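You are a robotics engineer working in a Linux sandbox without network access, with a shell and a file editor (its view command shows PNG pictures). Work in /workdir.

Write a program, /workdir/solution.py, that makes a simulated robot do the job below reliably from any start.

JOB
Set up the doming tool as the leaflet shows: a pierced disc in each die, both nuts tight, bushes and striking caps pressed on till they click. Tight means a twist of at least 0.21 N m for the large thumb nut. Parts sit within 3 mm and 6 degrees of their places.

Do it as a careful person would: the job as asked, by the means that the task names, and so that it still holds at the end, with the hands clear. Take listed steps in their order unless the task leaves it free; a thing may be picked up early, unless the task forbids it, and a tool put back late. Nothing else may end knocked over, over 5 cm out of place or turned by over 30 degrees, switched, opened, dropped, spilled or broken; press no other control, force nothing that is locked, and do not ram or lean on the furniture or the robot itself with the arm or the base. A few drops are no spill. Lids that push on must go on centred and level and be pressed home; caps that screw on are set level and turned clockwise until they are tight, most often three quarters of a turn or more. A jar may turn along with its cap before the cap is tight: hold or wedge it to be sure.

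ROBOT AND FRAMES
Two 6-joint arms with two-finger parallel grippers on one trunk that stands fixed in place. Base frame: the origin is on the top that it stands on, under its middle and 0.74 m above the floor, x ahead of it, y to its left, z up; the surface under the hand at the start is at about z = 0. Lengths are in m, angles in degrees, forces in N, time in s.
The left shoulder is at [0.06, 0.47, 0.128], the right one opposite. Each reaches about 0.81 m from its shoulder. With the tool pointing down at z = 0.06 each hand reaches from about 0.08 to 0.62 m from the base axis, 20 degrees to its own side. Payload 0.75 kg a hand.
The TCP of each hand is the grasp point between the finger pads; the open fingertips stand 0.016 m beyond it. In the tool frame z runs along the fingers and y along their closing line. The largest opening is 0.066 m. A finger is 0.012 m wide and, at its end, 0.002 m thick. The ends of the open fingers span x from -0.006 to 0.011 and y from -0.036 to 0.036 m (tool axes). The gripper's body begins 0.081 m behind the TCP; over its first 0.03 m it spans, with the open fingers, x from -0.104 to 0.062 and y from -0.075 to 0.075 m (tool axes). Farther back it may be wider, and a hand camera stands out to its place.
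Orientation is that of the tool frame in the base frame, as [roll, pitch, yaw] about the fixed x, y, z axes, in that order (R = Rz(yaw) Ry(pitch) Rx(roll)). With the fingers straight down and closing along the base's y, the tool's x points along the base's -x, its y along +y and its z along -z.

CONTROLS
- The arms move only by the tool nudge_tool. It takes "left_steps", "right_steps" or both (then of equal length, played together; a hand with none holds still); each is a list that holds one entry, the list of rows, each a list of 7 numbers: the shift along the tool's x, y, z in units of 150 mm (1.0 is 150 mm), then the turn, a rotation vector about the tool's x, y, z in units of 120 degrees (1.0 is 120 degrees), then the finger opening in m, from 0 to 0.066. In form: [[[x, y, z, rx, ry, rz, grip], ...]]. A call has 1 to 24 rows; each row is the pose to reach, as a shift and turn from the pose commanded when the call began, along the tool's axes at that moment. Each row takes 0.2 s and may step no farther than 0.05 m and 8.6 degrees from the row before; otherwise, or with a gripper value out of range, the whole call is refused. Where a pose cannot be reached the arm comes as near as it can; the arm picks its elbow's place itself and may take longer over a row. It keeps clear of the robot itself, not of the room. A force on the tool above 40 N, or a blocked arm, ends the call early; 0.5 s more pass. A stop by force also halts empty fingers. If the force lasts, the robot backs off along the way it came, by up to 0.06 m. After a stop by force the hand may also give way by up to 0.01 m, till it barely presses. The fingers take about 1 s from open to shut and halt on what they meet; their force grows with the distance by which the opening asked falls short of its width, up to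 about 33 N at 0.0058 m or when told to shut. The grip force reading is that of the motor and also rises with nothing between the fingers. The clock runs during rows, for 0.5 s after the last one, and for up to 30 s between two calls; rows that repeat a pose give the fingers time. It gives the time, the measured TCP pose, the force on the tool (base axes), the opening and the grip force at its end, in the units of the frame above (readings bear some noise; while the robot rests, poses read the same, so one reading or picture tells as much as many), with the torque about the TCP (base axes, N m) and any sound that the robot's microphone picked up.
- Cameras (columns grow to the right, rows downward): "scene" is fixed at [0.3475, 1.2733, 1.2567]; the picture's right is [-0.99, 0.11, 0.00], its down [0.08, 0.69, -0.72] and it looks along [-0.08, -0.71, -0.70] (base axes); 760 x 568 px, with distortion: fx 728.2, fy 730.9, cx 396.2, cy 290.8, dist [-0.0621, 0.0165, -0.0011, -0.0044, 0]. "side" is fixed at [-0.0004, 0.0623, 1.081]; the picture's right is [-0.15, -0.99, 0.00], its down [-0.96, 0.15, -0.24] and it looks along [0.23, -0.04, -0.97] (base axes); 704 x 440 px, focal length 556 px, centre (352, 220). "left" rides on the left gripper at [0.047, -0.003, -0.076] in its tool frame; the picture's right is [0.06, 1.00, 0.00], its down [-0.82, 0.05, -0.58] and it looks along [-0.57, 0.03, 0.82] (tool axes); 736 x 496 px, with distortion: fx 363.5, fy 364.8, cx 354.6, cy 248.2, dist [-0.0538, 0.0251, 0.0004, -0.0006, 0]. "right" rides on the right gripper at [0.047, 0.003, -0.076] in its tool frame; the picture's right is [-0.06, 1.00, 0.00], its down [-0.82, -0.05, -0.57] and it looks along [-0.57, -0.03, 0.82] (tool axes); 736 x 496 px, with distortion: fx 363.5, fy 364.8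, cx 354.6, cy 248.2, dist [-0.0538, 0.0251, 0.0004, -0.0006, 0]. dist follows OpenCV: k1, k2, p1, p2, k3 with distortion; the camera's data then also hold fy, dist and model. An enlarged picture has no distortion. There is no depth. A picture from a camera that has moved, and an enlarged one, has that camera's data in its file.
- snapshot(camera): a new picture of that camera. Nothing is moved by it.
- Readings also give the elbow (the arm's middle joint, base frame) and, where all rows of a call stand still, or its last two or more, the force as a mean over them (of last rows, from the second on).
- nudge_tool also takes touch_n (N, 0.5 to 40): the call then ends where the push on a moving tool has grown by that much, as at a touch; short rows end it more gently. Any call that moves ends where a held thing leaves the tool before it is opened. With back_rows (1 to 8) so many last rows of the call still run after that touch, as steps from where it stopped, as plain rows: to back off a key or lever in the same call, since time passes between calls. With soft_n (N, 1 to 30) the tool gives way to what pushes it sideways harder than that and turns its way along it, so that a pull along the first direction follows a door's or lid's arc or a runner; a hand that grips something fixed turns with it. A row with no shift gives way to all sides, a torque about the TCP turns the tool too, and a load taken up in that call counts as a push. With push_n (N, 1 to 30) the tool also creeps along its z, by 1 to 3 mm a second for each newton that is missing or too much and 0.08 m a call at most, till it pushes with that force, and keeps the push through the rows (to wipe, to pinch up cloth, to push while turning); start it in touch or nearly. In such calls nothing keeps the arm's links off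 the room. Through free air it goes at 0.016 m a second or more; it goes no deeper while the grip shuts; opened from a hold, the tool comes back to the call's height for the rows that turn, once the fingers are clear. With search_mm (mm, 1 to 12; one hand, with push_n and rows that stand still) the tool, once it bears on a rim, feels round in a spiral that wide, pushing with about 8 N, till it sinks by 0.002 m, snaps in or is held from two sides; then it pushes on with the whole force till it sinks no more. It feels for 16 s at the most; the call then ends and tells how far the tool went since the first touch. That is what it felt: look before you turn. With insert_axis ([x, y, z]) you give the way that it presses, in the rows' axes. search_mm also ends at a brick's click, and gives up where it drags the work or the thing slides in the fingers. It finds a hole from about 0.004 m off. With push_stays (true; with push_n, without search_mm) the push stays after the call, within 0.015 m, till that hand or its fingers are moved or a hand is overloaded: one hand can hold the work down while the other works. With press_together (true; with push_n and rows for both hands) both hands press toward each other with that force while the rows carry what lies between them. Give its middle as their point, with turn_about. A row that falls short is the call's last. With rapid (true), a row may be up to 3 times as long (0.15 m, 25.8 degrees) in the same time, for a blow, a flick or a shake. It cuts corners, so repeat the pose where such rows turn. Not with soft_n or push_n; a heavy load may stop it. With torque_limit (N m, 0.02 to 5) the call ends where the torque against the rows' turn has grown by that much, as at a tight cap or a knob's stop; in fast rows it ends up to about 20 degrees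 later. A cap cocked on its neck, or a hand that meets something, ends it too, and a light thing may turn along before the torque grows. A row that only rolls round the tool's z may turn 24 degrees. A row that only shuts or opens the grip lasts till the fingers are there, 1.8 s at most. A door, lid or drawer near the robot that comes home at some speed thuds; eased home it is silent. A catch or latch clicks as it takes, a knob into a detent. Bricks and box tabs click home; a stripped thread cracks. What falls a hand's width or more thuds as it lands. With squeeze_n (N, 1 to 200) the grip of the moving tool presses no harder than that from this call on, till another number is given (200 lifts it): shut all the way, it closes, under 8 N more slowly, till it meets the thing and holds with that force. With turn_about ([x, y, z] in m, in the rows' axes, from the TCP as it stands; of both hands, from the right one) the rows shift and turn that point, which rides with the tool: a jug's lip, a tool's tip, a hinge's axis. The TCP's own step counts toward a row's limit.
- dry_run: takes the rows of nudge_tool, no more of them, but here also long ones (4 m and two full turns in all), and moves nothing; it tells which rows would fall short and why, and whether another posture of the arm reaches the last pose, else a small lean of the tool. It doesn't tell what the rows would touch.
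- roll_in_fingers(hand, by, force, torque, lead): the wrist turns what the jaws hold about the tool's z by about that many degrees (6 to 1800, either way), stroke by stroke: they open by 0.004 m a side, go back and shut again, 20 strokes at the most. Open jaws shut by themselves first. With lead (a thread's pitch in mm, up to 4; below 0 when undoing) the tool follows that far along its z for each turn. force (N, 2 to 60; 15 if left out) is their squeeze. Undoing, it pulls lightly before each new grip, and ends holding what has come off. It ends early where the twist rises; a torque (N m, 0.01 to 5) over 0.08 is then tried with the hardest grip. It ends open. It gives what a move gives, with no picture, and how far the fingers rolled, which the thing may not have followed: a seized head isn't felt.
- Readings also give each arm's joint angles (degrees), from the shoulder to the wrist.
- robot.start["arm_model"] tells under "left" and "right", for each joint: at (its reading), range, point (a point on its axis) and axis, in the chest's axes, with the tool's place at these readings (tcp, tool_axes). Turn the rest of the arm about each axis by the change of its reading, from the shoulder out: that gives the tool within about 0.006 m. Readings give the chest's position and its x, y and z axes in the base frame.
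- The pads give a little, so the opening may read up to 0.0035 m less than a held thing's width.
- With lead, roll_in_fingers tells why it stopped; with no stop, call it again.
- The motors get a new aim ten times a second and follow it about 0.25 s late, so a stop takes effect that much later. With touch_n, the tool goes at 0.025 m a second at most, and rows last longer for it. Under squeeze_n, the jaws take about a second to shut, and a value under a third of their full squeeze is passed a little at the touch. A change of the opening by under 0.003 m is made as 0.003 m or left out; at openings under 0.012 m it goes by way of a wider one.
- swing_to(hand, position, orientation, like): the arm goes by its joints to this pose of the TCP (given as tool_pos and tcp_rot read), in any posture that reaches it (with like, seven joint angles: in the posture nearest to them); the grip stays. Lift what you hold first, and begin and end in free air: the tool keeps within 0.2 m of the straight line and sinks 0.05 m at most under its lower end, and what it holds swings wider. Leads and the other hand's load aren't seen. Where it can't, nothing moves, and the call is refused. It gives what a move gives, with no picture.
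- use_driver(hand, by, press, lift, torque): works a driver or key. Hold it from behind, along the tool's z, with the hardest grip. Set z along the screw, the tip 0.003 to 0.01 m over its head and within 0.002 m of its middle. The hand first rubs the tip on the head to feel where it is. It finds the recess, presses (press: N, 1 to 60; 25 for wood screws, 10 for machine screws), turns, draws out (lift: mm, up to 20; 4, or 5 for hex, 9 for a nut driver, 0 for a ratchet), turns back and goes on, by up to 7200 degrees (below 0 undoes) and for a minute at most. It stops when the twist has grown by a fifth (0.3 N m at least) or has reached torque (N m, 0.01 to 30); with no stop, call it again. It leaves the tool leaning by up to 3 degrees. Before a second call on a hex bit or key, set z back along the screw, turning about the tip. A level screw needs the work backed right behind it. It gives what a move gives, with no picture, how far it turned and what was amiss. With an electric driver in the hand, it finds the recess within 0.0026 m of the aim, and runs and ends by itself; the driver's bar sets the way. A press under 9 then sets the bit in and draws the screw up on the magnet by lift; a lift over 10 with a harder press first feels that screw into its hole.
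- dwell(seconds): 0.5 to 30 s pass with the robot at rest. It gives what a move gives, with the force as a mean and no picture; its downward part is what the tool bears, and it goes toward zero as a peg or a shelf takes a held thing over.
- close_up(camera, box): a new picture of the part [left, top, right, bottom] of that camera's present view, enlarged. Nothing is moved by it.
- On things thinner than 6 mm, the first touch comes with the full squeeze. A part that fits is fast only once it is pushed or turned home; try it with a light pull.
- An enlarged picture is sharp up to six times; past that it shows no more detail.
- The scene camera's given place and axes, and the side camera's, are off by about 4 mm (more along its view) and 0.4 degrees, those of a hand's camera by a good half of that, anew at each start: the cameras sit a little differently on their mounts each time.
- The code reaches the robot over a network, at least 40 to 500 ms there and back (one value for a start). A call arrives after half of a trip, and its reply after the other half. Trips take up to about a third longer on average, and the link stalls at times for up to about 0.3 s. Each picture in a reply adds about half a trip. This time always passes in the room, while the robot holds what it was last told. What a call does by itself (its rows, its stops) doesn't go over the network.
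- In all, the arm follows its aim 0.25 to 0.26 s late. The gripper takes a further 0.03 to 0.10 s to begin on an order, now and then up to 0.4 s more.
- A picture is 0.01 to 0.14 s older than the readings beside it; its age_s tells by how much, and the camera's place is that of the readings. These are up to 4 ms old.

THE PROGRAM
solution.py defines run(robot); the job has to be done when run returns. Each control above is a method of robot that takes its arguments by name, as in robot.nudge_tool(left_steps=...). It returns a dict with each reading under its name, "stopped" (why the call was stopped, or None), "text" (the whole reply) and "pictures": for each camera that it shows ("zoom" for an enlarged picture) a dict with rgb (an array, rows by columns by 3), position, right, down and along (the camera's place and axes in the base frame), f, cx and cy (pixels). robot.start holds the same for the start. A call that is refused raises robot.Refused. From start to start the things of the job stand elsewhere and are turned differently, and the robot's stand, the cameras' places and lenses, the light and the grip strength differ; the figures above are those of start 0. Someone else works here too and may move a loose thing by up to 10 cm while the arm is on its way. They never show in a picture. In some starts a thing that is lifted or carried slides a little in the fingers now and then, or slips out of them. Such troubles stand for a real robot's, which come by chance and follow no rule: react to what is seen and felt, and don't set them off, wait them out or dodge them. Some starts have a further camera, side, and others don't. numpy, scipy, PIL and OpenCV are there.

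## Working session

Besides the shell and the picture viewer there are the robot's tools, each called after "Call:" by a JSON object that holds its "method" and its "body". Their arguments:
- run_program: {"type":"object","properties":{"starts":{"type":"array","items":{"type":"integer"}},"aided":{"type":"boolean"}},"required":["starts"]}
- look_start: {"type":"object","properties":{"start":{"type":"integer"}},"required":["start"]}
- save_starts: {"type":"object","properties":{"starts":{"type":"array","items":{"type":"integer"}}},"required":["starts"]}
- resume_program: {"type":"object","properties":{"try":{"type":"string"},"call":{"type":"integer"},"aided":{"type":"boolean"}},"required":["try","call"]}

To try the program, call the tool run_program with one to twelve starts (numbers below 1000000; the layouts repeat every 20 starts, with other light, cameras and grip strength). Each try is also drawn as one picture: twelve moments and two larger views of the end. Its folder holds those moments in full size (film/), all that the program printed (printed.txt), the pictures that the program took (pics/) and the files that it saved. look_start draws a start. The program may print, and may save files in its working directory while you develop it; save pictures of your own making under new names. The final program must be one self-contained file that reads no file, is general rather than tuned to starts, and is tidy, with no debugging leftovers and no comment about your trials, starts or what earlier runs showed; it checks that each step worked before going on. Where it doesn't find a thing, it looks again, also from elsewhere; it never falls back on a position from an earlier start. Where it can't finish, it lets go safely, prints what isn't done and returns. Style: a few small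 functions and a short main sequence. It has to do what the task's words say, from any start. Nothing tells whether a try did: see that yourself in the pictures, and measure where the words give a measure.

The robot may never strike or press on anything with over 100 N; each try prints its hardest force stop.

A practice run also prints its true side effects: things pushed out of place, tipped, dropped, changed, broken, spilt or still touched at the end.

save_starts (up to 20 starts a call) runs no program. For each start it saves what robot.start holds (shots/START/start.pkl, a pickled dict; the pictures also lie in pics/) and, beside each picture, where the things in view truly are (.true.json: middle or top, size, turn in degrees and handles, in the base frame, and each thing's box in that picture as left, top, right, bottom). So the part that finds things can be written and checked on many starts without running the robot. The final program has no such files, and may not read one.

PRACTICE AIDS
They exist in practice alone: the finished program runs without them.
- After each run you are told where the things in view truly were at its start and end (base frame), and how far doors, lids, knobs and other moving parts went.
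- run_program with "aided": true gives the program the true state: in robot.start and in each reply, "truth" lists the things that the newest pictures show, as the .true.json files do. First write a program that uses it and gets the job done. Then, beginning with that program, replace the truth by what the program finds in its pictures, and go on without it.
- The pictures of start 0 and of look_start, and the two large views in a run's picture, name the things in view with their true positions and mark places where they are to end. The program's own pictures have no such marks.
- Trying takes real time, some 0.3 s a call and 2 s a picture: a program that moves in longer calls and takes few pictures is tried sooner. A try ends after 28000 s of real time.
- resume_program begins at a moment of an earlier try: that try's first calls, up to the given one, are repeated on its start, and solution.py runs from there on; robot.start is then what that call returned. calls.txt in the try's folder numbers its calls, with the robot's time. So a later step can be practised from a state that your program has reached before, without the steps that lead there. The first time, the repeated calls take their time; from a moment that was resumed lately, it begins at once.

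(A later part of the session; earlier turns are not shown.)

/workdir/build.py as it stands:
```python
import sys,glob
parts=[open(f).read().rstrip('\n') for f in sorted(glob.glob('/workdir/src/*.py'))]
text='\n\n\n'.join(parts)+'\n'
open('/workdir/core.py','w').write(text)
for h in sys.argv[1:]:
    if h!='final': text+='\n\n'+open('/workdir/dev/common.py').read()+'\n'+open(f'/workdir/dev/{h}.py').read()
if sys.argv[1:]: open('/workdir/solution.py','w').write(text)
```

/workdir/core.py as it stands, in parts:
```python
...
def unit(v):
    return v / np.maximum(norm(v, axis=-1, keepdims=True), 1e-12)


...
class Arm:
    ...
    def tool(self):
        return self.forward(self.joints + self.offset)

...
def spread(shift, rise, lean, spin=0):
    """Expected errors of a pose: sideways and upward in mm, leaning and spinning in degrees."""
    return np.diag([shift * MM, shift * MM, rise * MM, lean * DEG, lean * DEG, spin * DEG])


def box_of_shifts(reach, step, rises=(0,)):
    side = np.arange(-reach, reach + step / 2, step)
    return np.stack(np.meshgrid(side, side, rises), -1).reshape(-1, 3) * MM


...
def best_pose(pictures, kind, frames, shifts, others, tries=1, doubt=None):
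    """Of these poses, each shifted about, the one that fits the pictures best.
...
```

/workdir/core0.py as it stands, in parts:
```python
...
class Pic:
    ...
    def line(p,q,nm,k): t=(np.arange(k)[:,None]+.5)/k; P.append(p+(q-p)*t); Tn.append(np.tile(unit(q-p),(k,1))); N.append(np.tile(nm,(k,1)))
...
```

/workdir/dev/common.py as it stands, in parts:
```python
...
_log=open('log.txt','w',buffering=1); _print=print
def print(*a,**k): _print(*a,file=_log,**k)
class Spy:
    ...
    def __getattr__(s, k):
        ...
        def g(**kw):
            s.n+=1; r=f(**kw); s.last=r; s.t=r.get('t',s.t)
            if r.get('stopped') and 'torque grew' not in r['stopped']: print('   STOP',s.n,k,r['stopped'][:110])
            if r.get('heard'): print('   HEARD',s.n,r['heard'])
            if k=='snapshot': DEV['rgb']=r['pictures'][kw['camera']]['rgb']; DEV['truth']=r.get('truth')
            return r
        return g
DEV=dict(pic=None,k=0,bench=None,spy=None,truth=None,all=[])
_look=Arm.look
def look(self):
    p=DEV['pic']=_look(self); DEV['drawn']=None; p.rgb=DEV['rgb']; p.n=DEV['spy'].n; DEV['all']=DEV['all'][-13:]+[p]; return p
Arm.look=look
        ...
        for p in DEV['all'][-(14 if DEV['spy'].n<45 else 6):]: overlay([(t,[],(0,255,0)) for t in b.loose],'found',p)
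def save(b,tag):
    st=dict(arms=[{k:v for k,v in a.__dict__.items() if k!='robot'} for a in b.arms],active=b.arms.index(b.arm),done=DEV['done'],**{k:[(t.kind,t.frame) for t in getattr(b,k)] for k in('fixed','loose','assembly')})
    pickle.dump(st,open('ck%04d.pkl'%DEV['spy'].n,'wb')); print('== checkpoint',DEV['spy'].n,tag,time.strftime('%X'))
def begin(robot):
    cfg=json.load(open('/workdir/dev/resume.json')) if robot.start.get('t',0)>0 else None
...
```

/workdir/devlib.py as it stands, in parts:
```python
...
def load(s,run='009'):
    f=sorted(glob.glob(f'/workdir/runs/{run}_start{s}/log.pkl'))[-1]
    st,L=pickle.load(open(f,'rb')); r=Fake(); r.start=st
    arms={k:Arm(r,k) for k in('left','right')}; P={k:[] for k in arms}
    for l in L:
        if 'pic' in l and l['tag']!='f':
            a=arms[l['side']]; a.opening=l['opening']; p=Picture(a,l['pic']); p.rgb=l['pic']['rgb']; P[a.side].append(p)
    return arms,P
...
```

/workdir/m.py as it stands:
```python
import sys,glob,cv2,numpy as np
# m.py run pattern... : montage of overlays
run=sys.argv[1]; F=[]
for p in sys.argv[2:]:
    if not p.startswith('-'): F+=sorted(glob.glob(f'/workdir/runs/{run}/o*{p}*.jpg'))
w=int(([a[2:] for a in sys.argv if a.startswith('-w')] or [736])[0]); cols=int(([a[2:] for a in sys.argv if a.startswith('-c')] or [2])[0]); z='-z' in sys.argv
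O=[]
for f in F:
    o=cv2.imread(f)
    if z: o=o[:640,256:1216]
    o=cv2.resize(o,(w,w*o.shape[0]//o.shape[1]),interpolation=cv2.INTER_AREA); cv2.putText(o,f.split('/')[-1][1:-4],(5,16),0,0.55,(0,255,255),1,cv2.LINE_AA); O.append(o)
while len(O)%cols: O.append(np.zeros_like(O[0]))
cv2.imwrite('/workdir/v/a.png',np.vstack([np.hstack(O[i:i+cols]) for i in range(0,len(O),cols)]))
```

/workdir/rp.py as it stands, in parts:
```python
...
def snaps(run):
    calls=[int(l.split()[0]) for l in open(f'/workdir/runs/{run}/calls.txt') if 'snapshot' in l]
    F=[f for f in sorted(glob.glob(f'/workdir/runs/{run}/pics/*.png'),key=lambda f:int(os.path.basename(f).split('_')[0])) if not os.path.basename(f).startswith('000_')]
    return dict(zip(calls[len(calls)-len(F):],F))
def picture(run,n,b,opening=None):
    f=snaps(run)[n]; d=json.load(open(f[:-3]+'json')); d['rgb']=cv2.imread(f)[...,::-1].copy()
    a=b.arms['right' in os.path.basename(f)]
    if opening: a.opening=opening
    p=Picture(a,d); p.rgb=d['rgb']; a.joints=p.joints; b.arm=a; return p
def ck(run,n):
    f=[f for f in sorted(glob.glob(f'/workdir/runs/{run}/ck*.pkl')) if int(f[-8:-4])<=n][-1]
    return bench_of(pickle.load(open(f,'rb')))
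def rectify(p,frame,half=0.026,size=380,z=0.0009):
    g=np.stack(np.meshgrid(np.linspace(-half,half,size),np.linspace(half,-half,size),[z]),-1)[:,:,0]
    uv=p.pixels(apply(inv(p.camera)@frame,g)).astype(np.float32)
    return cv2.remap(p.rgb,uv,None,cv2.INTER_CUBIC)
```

View /workdir/v/a.png

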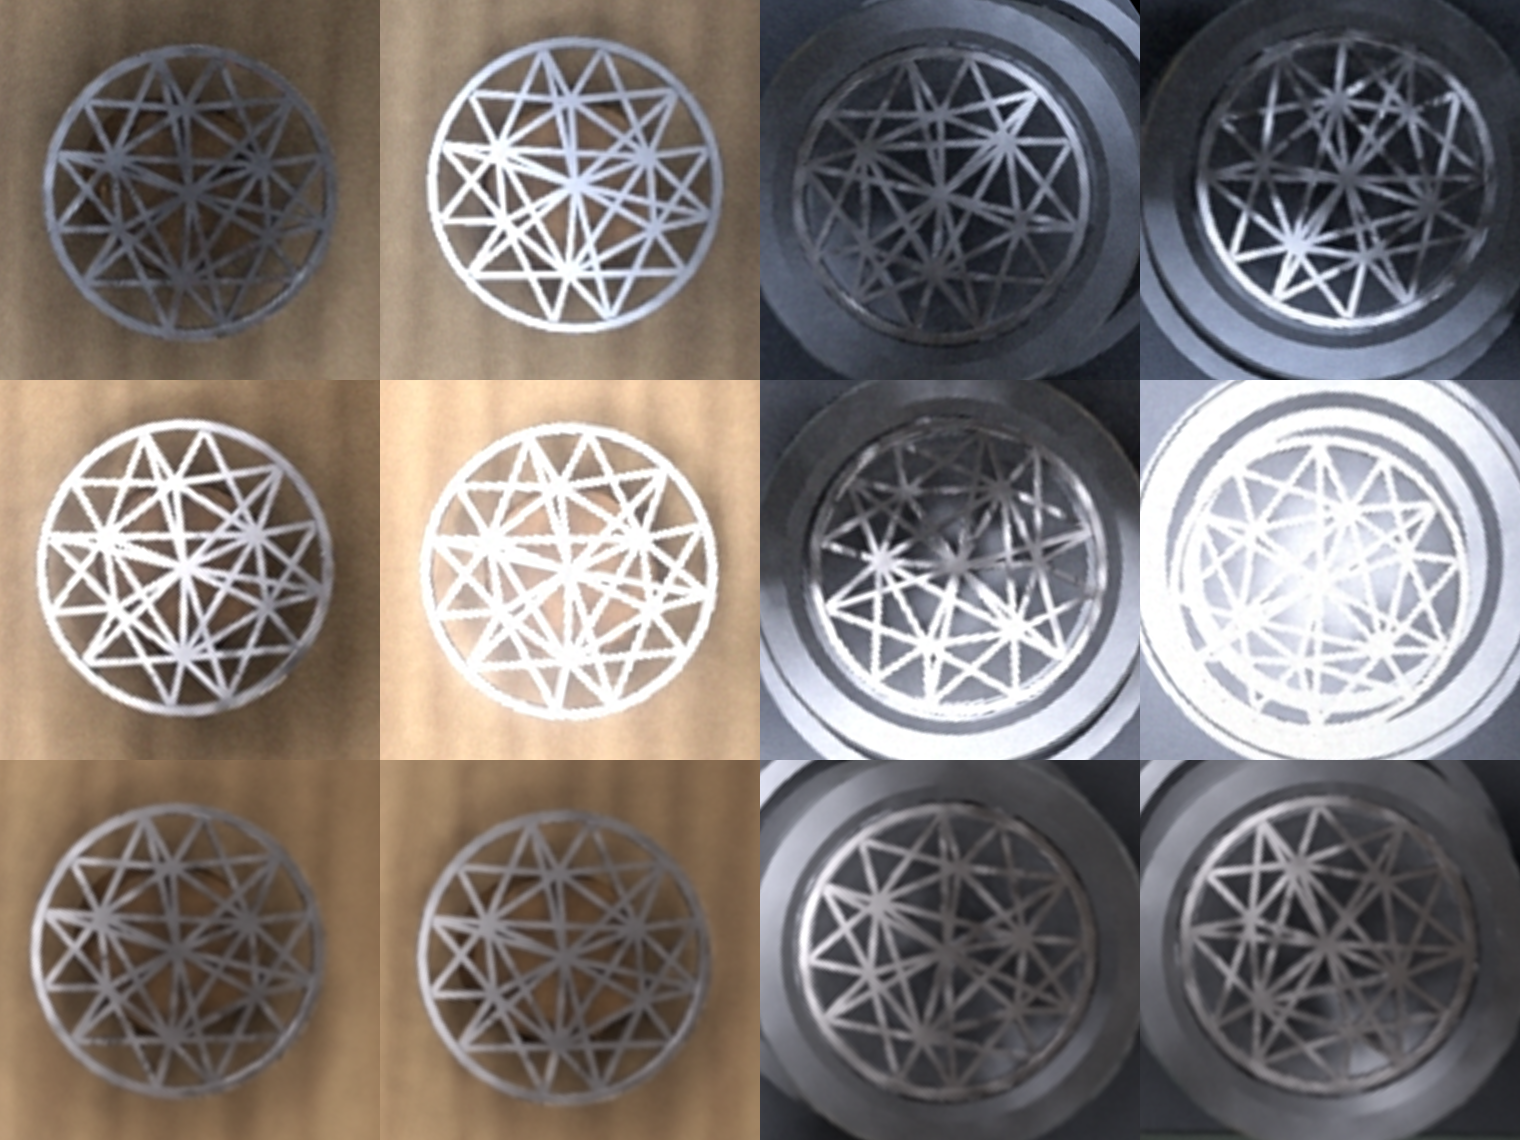

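```bash
cd /workdir && python3 - <<'E'
s=open('dev/common.py').read()
s=s.replace("""            if r.get('stopped') and 'torque grew' not in r['stopped']: print('   STOP',s.n,k,r['stopped'][:110])
""","""            if r.get('stopped') and 'torque grew' not in r['stopped']:
                d=DEV['bench'].arm.side; print('   STOP',s.n,k,r['stopped'][:70],r[d+'_tool_pos'],r[d+'_ft_force'],r[d+'_joint angles'])
                s.n+=1; cv2.imwrite('o%04d_stop.jpg'%s.n,s.r.snapshot(camera='scene')['pictures']['scene']['rgb'][...,::-1])
            if k=='nudge_tool' and DEV['bench']:
                d=DEV['bench'].arm.side; print(s.n,len(kw[d+'_steps'][0]),r[d+'_tool_pos'],r[d+'_tcp_rot'],r[d+'_ft_force'],r[d+'_joint angles'],r[d+'_opening'],file=_moves,_raw=1)
""")
s=s.replace("def print(*a,**k): _print(*a,file=_log,**k)","_moves=open('moves.txt','w',buffering=1)\ndef print(*a,_raw=0,**k): _print(*a,**k) if _raw else _print(*a,file=_log,**k)")
s=s.replace("p.n=DEV['spy'].n; DEV['all']","p.n=DEV['spy'].n; dump(DEV['bench'],'s%04d.pkl'%p.n); DEV['all']")
s=s.replace("""def save(b,tag):
    st=dict(""","""def save(b,tag):
    dump(b,'ck%04d.pkl'%DEV['spy'].n); print('== checkpoint',DEV['spy'].n,tag,time.strftime('%X'))
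def dump(b,name):
    st=dict(held=b.held and (b.held.kind,b.held.frame),grasp=b.grasp,truth=DEV['truth'],""")
s=s.replace("""    pickle.dump(st,open('ck%04d.pkl'%DEV['spy'].n,'wb')); print('== checkpoint',DEV['spy'].n,tag,time.strftime('%X'))
""","""    pickle.dump(st,open(name,'wb'))
""")
open('dev/common.py','w').write(s)
E
echo '{"try":"030_start0","call":660,"upto":14}' > dev/resume.json; python3 - <<'E'
import pickle; print(pickle.load(open('/workdir/runs/030_start0/ck0660.pkl','rb'))['done'])
E
python3 build.py full
```

```text
14
```

```bash
cd /workdir && echo '{"try":"030_start0","call":660,"upto":15}' > dev/resume.json
```

```text
(no output)
```

Call:
{"method": "resume_program", "body": {"try": "030_start0", "call": 660}}

```text
start 0: the program ran to its end; ended at 1221 s after 90 calls; force stops 3, the hardest at 40 N; side effects: none; picture: runs/031_start0/film.png
truly, at the start (base frame, m): die bolster middle [0.328, -0.013, 0.046], turned -89.0 degrees; guide plate middle [0.333, -0.365, 0.026], turned -5.0 degrees; cup die middle [0.43, 0.332, 0.024], turned -90.0 degrees; pierced disc middle [0.35, 0.355, 0.024], turned -90.0 degrees; post sleeve middle [0.355, 0.178, 0.03], turned 39.0 degrees; thick washer middle [0.285, 0.365, 0.021], turned -90.0 degrees; doming punch middle [0.409, -0.11, 0.018], turned 175.0 degrees; cup die middle [0.43, 0.228, 0.024], turned -90.0 degrees; pierced disc middle [0.35, 0.28, 0.024], turned -90.0 degrees; post sleeve middle [0.257, 0.184, 0.03], turned 41.0 degrees; thick washer middle [0.285, 0.25, 0.021], turned -90.0 degrees; doming punch middle [0.429, -0.288, 0.044], turned -95.0 degrees; large thumb nut middle [0.243, 0.325, 0.017], turned -90.0 degrees; guide bush middle [0.334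, -0.2, 0.02], turned -140.0 degrees; striking cap middle [0.235, -0.18, 0.019], turned 144.0 degrees; large thumb nut middle [0.404, 0.151, 0.008], turned 11.0 degrees
truly, at the end (base frame, m): die bolster middle [0.328, -0.014, 0.046], turned -89.0 degrees; guide plate middle [0.328, -0.013, 0.065], turned 91.0 degrees; cup die middle [0.329, -0.049, 0.033], turned -118.0 degrees; pierced disc middle [0.329, -0.048, 0.046], turned 76.0 degrees; post sleeve middle [0.33, -0.112, 0.039], turned 51.0 degrees; thick washer middle [0.33, -0.111, 0.072], turned 83.0 degrees; doming punch middle [0.329, -0.049, 0.082], turned 99.0 degrees; cup die middle [0.327, 0.022, 0.033], turned -89.0 degrees; pierced disc middle [0.328, 0.022, 0.046], turned -116.0 degrees; post sleeve middle [0.327, 0.085, 0.039], turned 40.0 degrees; thick washer middle [0.326, 0.085, 0.072], turned -111.0 degrees; doming punch middle [0.328, 0.023, 0.082], turned -64.0 degrees; large thumb nut middle [0.327, 0.084, 0.081], turned -142.0 degrees; guide bush middle [0.328, 0.023, 0.071], turned -124.0 degrees; striking cap middle [0.233, -0.18, 0.019], turned 144.0 degrees; large thumb nut middle [0.33, -0.111, 0.081], turned -21.0 degrees
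```

```bash
cd /workdir && cut -c1-230 runs/031_start0/log.txt | head -20; head -16 runs/031_start0/moves.txt; ls runs/031_start0/*stop*; python3 m.py 031_start0 stop -c2 -w760
```

```text
 660    0s l  leg punch [407.2 -109.2 17.5] lean 90 tool 40 pitch 50 cost 6.9 
 665 1085s l punch check [-1.8 -1.2 0.7][-0.6 -0.2 -0.9] 1.42
 671 1093s l punch grip open 35.1 [6.1 48.7 12.1]
   STOP 673 nudge_tool stopped in row 4 (left hand): the force on the tool passed its limit a [0.4057, -0.0793, 0.0465] [1.5, -1.6, -0.9] [48.6, 56.0, 0.0, 41.8, 34.9, 65.6, -56.0]
punch: stopped in row 4 (left hand): the force on the tool passed its limit at 40 N (the readings are from after the stop); the commanded pose is now the measured one
   STOP 675 nudge_tool stopped in row 4 (left hand): the force on the tool passed its limit a [0.3959, -0.0668, 0.0542] [1.8, -2.1, -1.3] [48.3, 55.4, 0.0, 40.8, 33.9, 71.7, -52.3]
punch: stopped in row 4 (left hand): the force on the tool passed its limit at 40 N (the readings are from after the stop); the commanded pose is now the measured one
   STOP 677 nudge_tool stopped in row 5 (left hand): the force on the tool passed its limit a [0.3884, -0.0541, 0.0832] [1.3, -1.3, -0.5] [48.1, 54.1, 0.0, 37.0, 32.5, 80.0, -47.0]
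punch: stopped in row 5 (left hand): the force on the tool passed its limit at 40 N (the readings are from after the stop); the commanded pose is now the measured one
 681 1106s l punch hand [-0.1 -0.4 -0.1][0.2 -0.7 0.2] 1.34 1.33 
 683 1107s l punch hand [0.4 0.4 0.2][0.1 0.2 0.1] 1.33 1.33 
 688 1113s l  lowered  [-0.3 -0.3 2.6]-0 [0.1 0.1 1.0]2 [0.0 0.0 0.9]2 [0.0 -0.9 1.1]6 35.1
 692 1117s l punch check [-0.3 -1.0 1.4][-0.6 0.0 0.8] 1.36
 707 1148s r bolster assembly [-0.6 0.8 -0.7][0.0 0.0 -0.2] 0.70
 707 1148s r  found cap[232,-182,18]0.00 cap[236,-257,17]0.00 pun[139,39,19]T91:0.00 
 707 1148s l  leg punch [139.2 38.9 19.1] lean 91 tool 44 pitch 50 cost 6.8 
 713 1166s l punch check [0.3 0.1 0.2][0.0 -0.0 -0.0] 1.37
 716 1171s l punch grip open 35.5 [-7.2 49.2 7.0]
 721 1182s l punch hand [-0.1 0.5 1.7][0.1 2.7 0.1] 0.78 1.21 SLID
 721 1182s l bolster assembly [-0.8 1.3 -0.0][0.0 -0.0 0.1] 0.70
661 19 [0.2817, -0.5537, 0.2237] [178.4, 2.1, -180.0] [-4.7, 3.1, -4.6] [-22.6, -24.0, 0.0, 114.6, 2.3, 88.2, -22.8] 0.0476
662 2 [0.2841, -0.5559, 0.2214] [178.4, 2.2, -179.9] [1.3, 1.6, 4.3] [-22.9, -23.4, 0.0, 114.6, 2.3, 87.5, -23.1] 0.0476
663 21 [0.4217, -0.0605, 0.1576] [-171.6, 41.4, 89.7] [-14.5, 15.0, -3.2] [45.6, 47.1, 0.0, 39.7, 36.5, 71.4, -53.0] 0.0499
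664 8 [0.4235, -0.0613, 0.0659] [-172.5, 41.4, 89.7] [3.3, -3.1, 2.3] [45.7, 49.2, 0.0, 53.2, 40.6, 58.2, -63.5] 0.0499
666 6 [0.4153, -0.0935, 0.0396] [-172.9, 41.7, 88.2] [-13.4, 16.5, 0.6] [48.4, 56.8, 0.0, 43.8, 39.6, 58.4, -61.2] 0.0499
667 4 [0.4152, -0.0936, 0.0349] [-172.7, 41.7, 88.5] [-7.5, 10.3, 6.5] [48.4, 57.1, 0.0, 44.1, 39.9, 57.9, -61.4] 0.0499
668 2 [0.4151, -0.094, 0.0351] [-172.4, 42.1, 88.7] [0.6, 0.3, 8.6] [48.3, 57.1, 0.0, 44.3, 40.4, 57.8, -61.7] 0.0499
669 3 [0.4153, -0.094, 0.0352] [-172.5, 42.1, 88.7] [8.3, -7.8, 10.5] [48.3, 57.0, 0.0, 44.4, 40.5, 57.6, -61.8] 0.0499
670 3 [0.4154, -0.094, 0.0353] [-172.7, 42.1, 88.6] [7.9, -6.3, 12.1] [48.4, 56.9, 0.0, 44.5, 40.4, 57.5, -61.9] 0.0499
671 1 [0.4157, -0.0939, 0.0354] [-172.9, 42.1, 88.6] [8.5, -6.6, 13.1] [48.4, 56.9, 0.0, 44.7, 40.3, 57.3, -61.9] 0.0351
672 5 [0.4134, -0.0889, 0.0382] [-173.0, 39.4, 87.4] [-0.5, 1.8, -9.3] [48.6, 56.8, 0.0, 43.0, 37.1, 60.4, -59.6] 0.0351
674 24 [0.4057, -0.0793, 0.0465] [-169.8, 36.1, 88.9] [1.5, -1.6, -0.9] [48.6, 56.0, 0.0, 41.8, 34.9, 65.6, -56.0] 0.0351
676 14 [0.3959, -0.0668, 0.0542] [-165.2, 32.4, 91.1] [1.8, -2.1, -1.3] [48.3, 55.4, 0.0, 40.8, 33.9, 71.7, -52.3] 0.0351
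678 15 [0.3884, -0.0541, 0.0832] [-161.8, 28.7, 92.9] [1.3, -1.3, -0.5] [48.1, 54.1, 0.0, 37.0, 32.5, 80.0, -47.0] 0.0351
679 15 [0.1421, 0.0552, 0.155] [-154.5, 36.6, 116.6] [5.7, -10.2, -6.1] [68.4, -5.2, 0.0, 121.4, 43.8, 33.4, -34.4] 0.0351
680 9 [0.1515, 0.0559, 0.0484] [-155.1, 39.0, 117.5] [1.1, -0.4, 0.6] [67.6, 8.1, 0.0, 131.2, 89.9, 21.6, -85.7] 0.0351
runs/031_start0/o0674_stop.jpg
runs/031_start0/o0676_stop.jpg
runs/031_start0/o0678_stop.jpg
```

View /workdir/v/a.png

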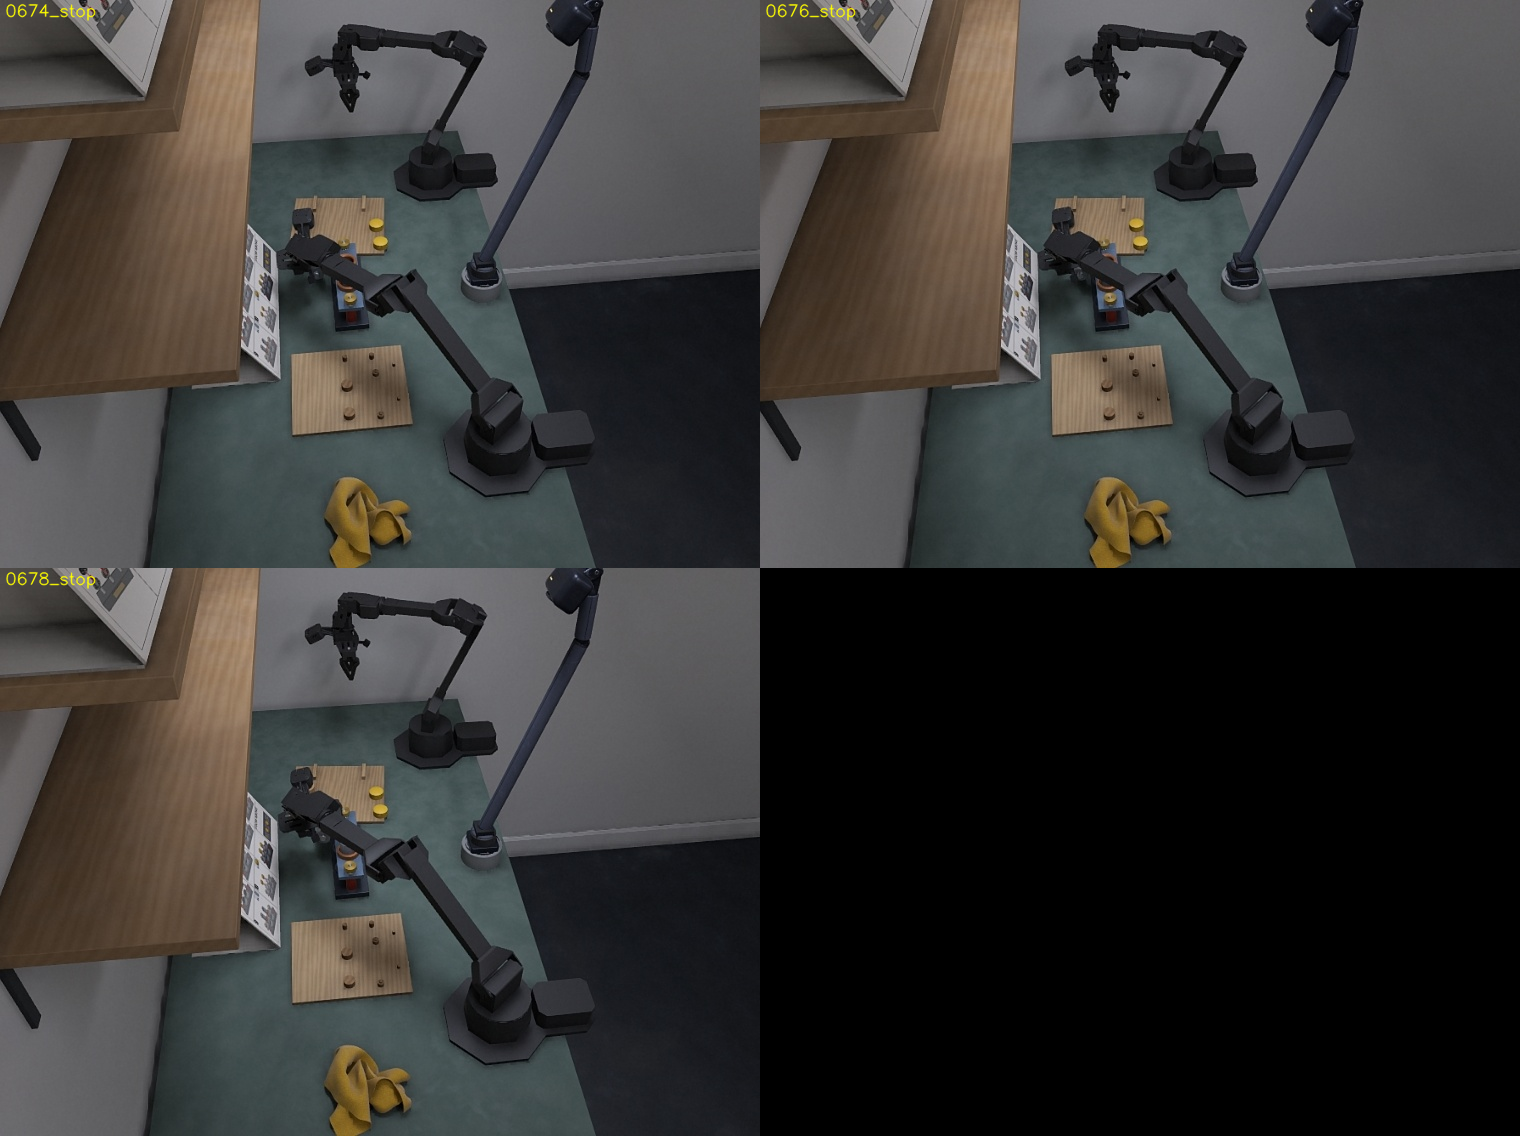

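```bash
cd /workdir && cat > m2.py <<'E'
import sys,glob,cv2,numpy as np
# m2.py run:call ... : montage of overlays across runs
F=[]
for a in sys.argv[1:]:
    if ':' in a:
        run,ns=a.split(':'); run=glob.glob(f'/workdir/runs/{run}')[0]
        for n in ns.split(','): F+=glob.glob(f'{run}/o{int(n):04d}_*.jpg')[:1]
w=int(([a[2:] for a in sys.argv if a.startswith('-w')] or [500])[0]); cols=int(([a[2:] for a in sys.argv if a.startswith('-c')] or [3])[0]); z='-f' not in sys.argv
O=[]
for f in F:
    o=cv2.imread(f)
    if z: o=o[:640,256:1216]
    o=cv2.resize(o,(w,w*2//3),interpolation=cv2.INTER_AREA); cv2.putText(o,f.split('/')[-2][-7:]+' '+f.split('/')[-1][1:-4],(5,16),0,0.5,(0,255,255),1,cv2.LINE_AA); O.append(o)
while len(O)%cols: O.append(np.zeros_like(O[0]))
cv2.imwrite('/workdir/v/a.png',np.vstack([np.hstack(O[i:i+cols]) for i in range(0,len(O),cols)])); print(len(F))
E
python3 m2.py 030_start0:269,288,312,266 030_start2:268,281 -c2 -w700
```

```text
6
```

View /workdir/v/a.png

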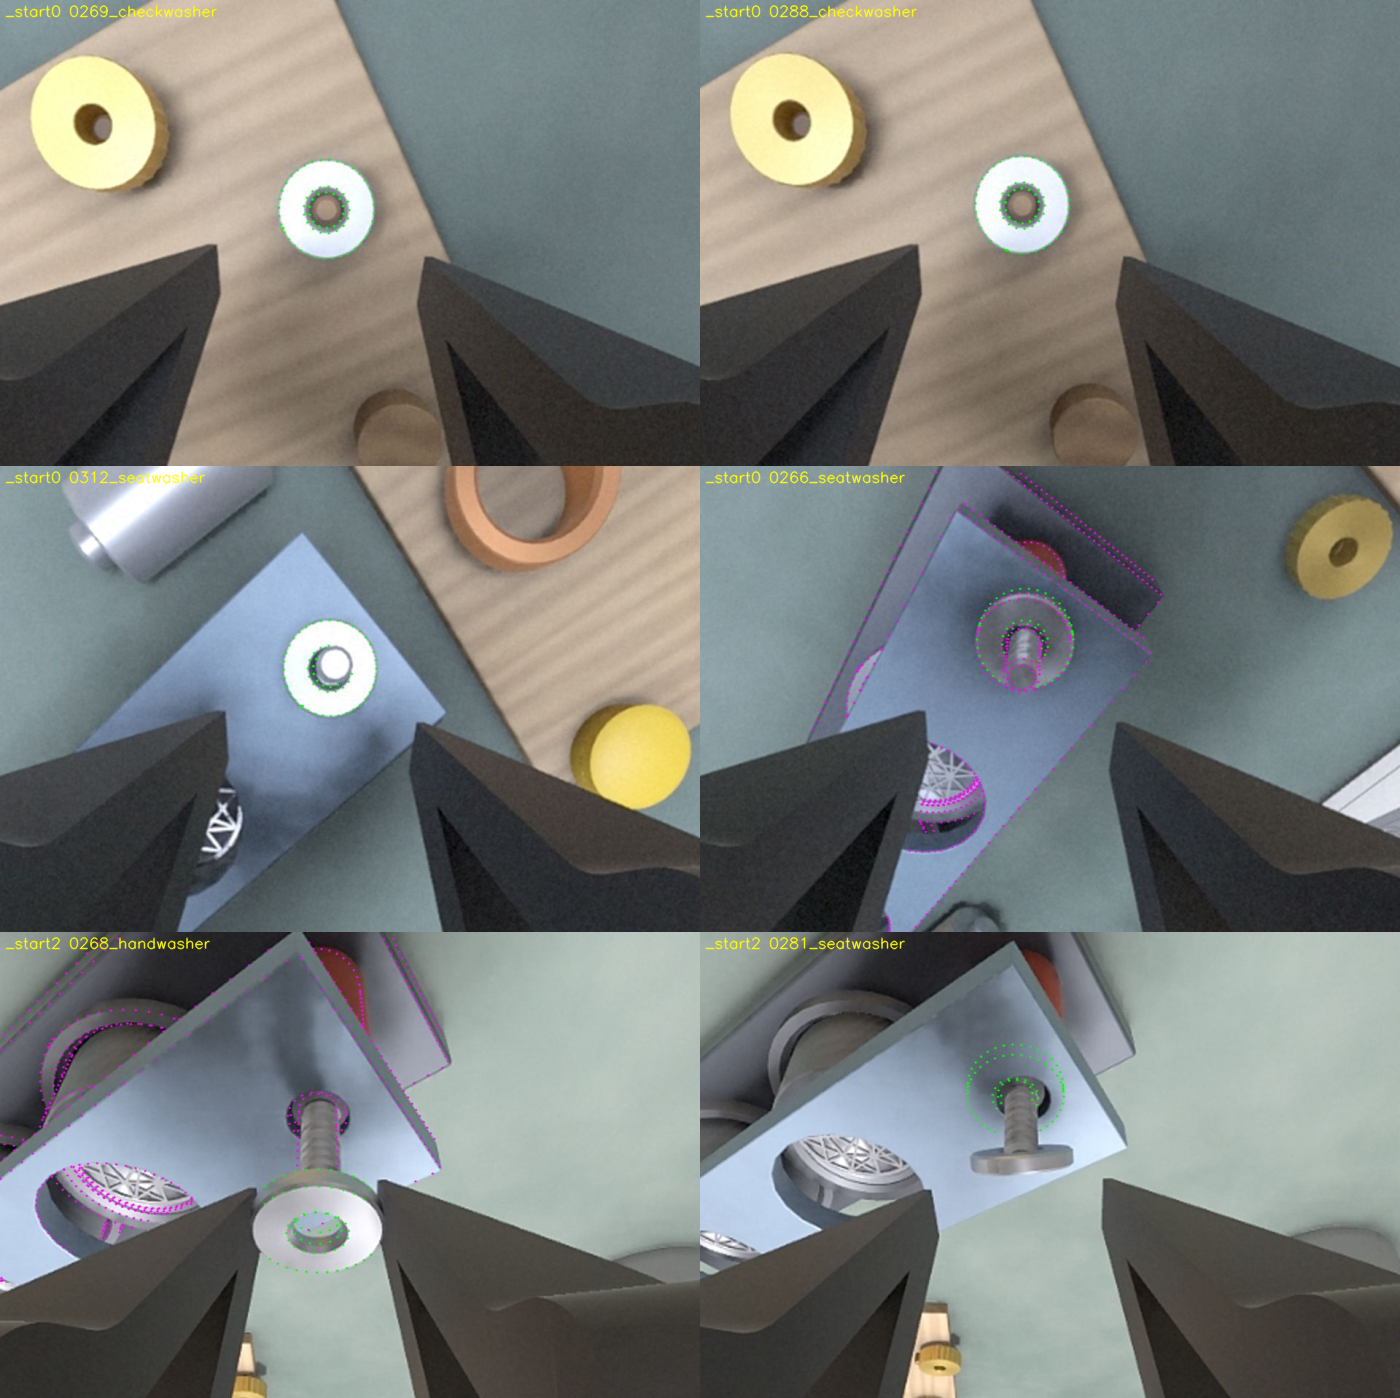

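```bash
cd /workdir && cat > t9.py <<'E'
from rp import *
from scipy.optimize import least_squares, minimize
from scipy.ndimage import map_coordinates
np.set_printoptions(precision=2,suppress=True,linewidth=200)
def get(run,n):
    b=ck(run,n-1); p=picture(run,n,b,0.054); t=min([t for t in b.loose if t.kind=='disc'],key=lambda t:norm(t.middle-p.arm.tool[:3,3]))
    s=best_pose([p],'disc',[t.frame],box_of_shifts(4,1),[],1,spread(2,1,0.3,0)); return rectify(p,s.frame,size=1041,z=0.00045)
R=get('030_start0',138); G=gaussian_filter(R[...,2].astype(float),2)
cv2.imwrite('v/r.png',R[...,::-1])
px=np.array([(195,185),(190,100),(264,157),(273,228),(190,272),(130,230),(118,152),(165,52),(222,52),(292,93),(326,150),(328,213),(303,272),(230,317),(173,318),(90,272),(62,218),(64,148),(95,95)],float)
N=(px-px[0])*[1,-1]*52/379
def val(P): return map_coordinates(G,[520-P[...,1]*20,520+P[...,0]*20],order=1)
def seg(a,b): return a+(b-a)*np.linspace(.1,.9,40)[:,None]
def best_line(a,b):
    n=unit(b-a)[::-1]*[1,-1]
    return max(np.percentile(val(seg(a+u*n,b+v*n)),8) for u in np.arange(-.6,.7,.2) for v in np.arange(-.6,.7,.2))
S=sorted([(best_line(N[i],N[j]),i,j) for i in range(19) for j in range(i+1,19) if not(i>6 and (j-i in(1,11)))],reverse=True)
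print([(int(v),i,j) for v,i,j in S[:75]])
E=[(i,j) for v,i,j in S if v>185]
r=minimize(lambda x:-sum(val(seg(*x.reshape(-1,2)[[i,j]])).sum() for i,j in E),N.ravel(),method='Powell'); N=r.x.reshape(-1,2)
print(N, norm(N,axis=1))
o=R.copy()
for i,j in E: cv2.line(o,*[tuple((520+20*N[k]*[1,-1]).round().astype(int).tolist()) for k in(i,j)],(255,0,0),1,cv2.LINE_AA)
for k in range(19): cv2.putText(o,str(k),tuple((520+20*N[k]*[1,-1]).astype(int).tolist()),0,0.8,(0,160,0),2)
cv2.imwrite('v/a.png',o[...,::-1]); pickle.dump((N,E),open('v/pat.pkl','wb')); print(len(E))
E
python3 t9.py
```

```text
[(254, 4, 15), (253, 6, 16), (253, 4, 5), (253, 6, 17), (253, 5, 6), (253, 4, 14), (253, 4, 13), (253, 5, 17), (253, 0, 6), (253, 0, 17), (252, 4, 6), (252, 0, 15), (252, 6, 18), (252, 5, 14), (251, 0, 4), (250, 0, 13), (249, 4, 18), (248, 5, 13), (241, 5, 16), (233, 3, 6), (231, 5, 15), (226, 1, 6), (226, 12, 15), (225, 3, 4), (224, 7, 13), (223, 0, 14), (222, 0, 3), (221, 1, 4), (221, 2, 4), (219, 0, 5), (218, 1, 18), (218, 3, 13), (218, 0, 1), (217, 2, 17), (214, 2, 14), (213, 4, 12), (211, 2, 6), (209, 0, 2), (208, 13, 17), (208, 6, 7), (205, 1, 7), (204, 0, 7), (197, 11, 17), (194, 2, 3), (194, 1, 2), (193, 9, 15), (189, 0, 9), (186, 5, 18), (185, 3, 12), (183, 1, 8), (180, 10, 17), (180, 6, 10), (179, 0, 11), (179, 3, 10), (178, 1, 9), (178, 5, 9), (176, 2, 5), (176, 10, 13), (174, 1, 11), (173, 9, 18), (172, 2, 8), (171, 2, 9), (171, 2, 10), (169, 0, 10), (167, 1, 13), (163, 3, 11), (162, 14, 17), (159, 4, 11), (158, 2, 11), (156, 4, 17), (149, 6, 11), (144, 7, 16), (133, 6, 13), (125, 8, 16), (121, 1, 16)]
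[[  0.17  -0.06]
 [ -0.38  11.64]
 [ 10.13   3.88]
 [ 11.19  -6.12]
 [ -0.9  -12.55]
 [ -9.48  -4.93]
 [-10.73   4.96]
 [ -4.34  18.43]
 [  3.7   18.25]
 [ 13.85  12.46]
 [ 17.97   4.8 ]
 [ 14.01  -3.58]
 [ 15.11 -12.1 ]
 [  4.87 -18.68]
 [ -2.67 -19.43]
 [-14.54 -12.52]
 [-18.59  -5.12]
 [-18.9    5.41]
 [-14.36  12.64]] [ 0.19 11.65 10.85 12.76 12.58 10.69 11.82 18.94 18.62 18.63 18.6  14.46 19.36 19.31 19.62 19.19 19.29 19.66 19.13]
49
```

View /workdir/v/a.png

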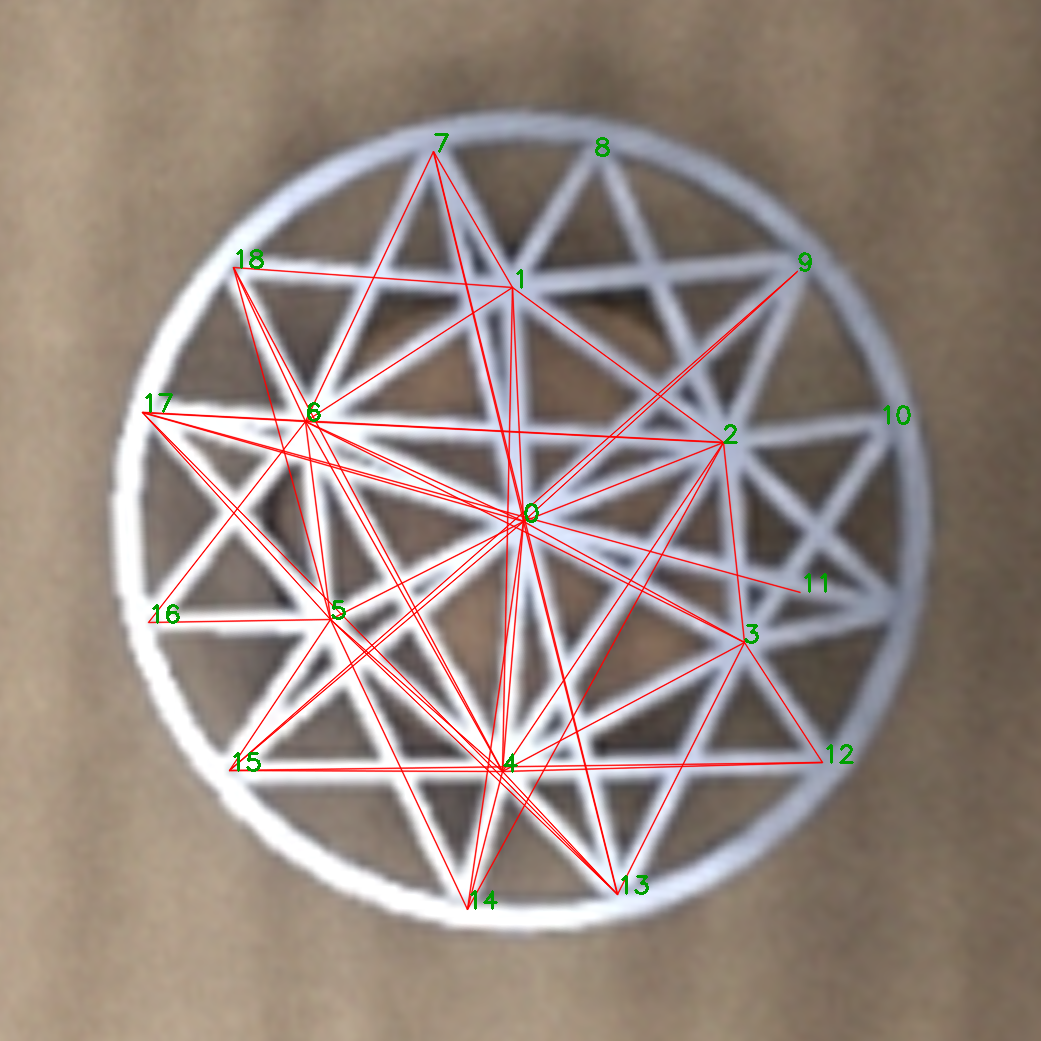

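```bash
cd /workdir && cat > t9.py <<'E'
from rp import *
from scipy.optimize import least_squares
from scipy.ndimage import map_coordinates
np.set_printoptions(precision=2,suppress=True,linewidth=200)
R=cv2.imread('v/r.png')[...,::-1]; G=gaussian_filter(R[...,2].astype(float),2)
N,_=pickle.load(open('v/pat.pkl','rb')); N[11]=[18.7,-4.4]
K=N[1:7]; Rm=N[[18,7,8,9,10,11,12,13,14,15,16,17]]; N=np.vstack([K,Rm])
E=[(i,6+(2*i+k)%12) for i in range(6) for k in range(4)]+[(i,(i+1)%6) for i in range(6)]
def val(P): return map_coordinates(G,[520-P[...,1]*20,520+P[...,0]*20],order=1)
for it in range(4):
    obs=[]
    for i,j in E:
        a,b=N[i],N[j]; n=unit(b-a)[::-1]*[1,-1]; s=np.arange(-1.2,1.21,.02)
        for t in np.linspace(.2,.85,14):
            c=a+(b-a)*t; g=np.gradient(val(c+s[:,None]*n)); u,v=g.argmax(),g.argmin()
            if 0.7<s[v]-s[u]<1.25 and min(g[u],-g[v])>0.5*max(g[u],-g[v]): obs.append((i,j,c+n*(s[u]+s[v])/2,s[v]-s[u]))
    def res(x):
        M=x.reshape(-1,2); return np.r_[[(p-M[i])@(unit(M[j]-M[i])[::-1]*[1,-1]) for i,j,p,_ in obs],0.01*(M-N).ravel()]
    r=least_squares(res,N.ravel(),loss='soft_l1',f_scale=0.05); N=r.x.reshape(-1,2); print(len(obs),np.std(r.fun),np.median([o[3] for o in obs]))
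# ring
A=np.linspace(0,2*np.pi,72,endpoint=False); D=np.c_[np.cos(A),np.sin(A)]; s=np.arange(18,22,.02)
ro=np.array([s[np.gradient(val(s[:,None]*d)).argmin()] for d in D]); ri=np.array([s[np.gradient(val(s[:,None]*d)).argmax()] for d in D])
c=np.linalg.lstsq(np.c_[D,np.ones(72)],ro,rcond=None)[0]; print(c,np.median(ri-D@c[:2])); N-=c[:2]
print(N.round(1).tolist()); print(norm(N,axis=1)); print(np.degrees(np.arctan2(N[:,1],N[:,0]))%360)
E
python3 t9.py
```

```text
317 0.02735616836425701 1.0000000000000009
316 0.028571676688484135 1.0000000000000009
315 0.028785604743453003 1.0000000000000009
316 0.02889997168457926 1.0000000000000009
[-0.06 -0.08 20.38] 19.16790397904972
[[-0.5, 11.7], [10.4, 3.9], [11.1, -6.2], [-0.9, -12.4], [-9.6, -5.0], [-10.6, 5.0], [-14.4, 12.8], [-4.2, 19.0], [4.0, 19.0], [14.3, 13.1], [18.8, 5.2], [19.0, -4.4], [15.3, -12.0], [5.0, -18.7], [-2.8, -19.2], [-14.9, -12.5], [-18.6, -5.0], [-18.6, 5.8]]
[11.76 11.09 12.73 12.47 10.87 11.7  19.28 19.48 19.39 19.39 19.47 19.49 19.45 19.36 19.37 19.48 19.22 19.48]
[ 92.31  20.76 331.03 265.83 207.61 154.91 138.52 102.42  78.19  42.57  15.44 347.07 322.   284.9  261.78 220.04 195.02 162.61]
```

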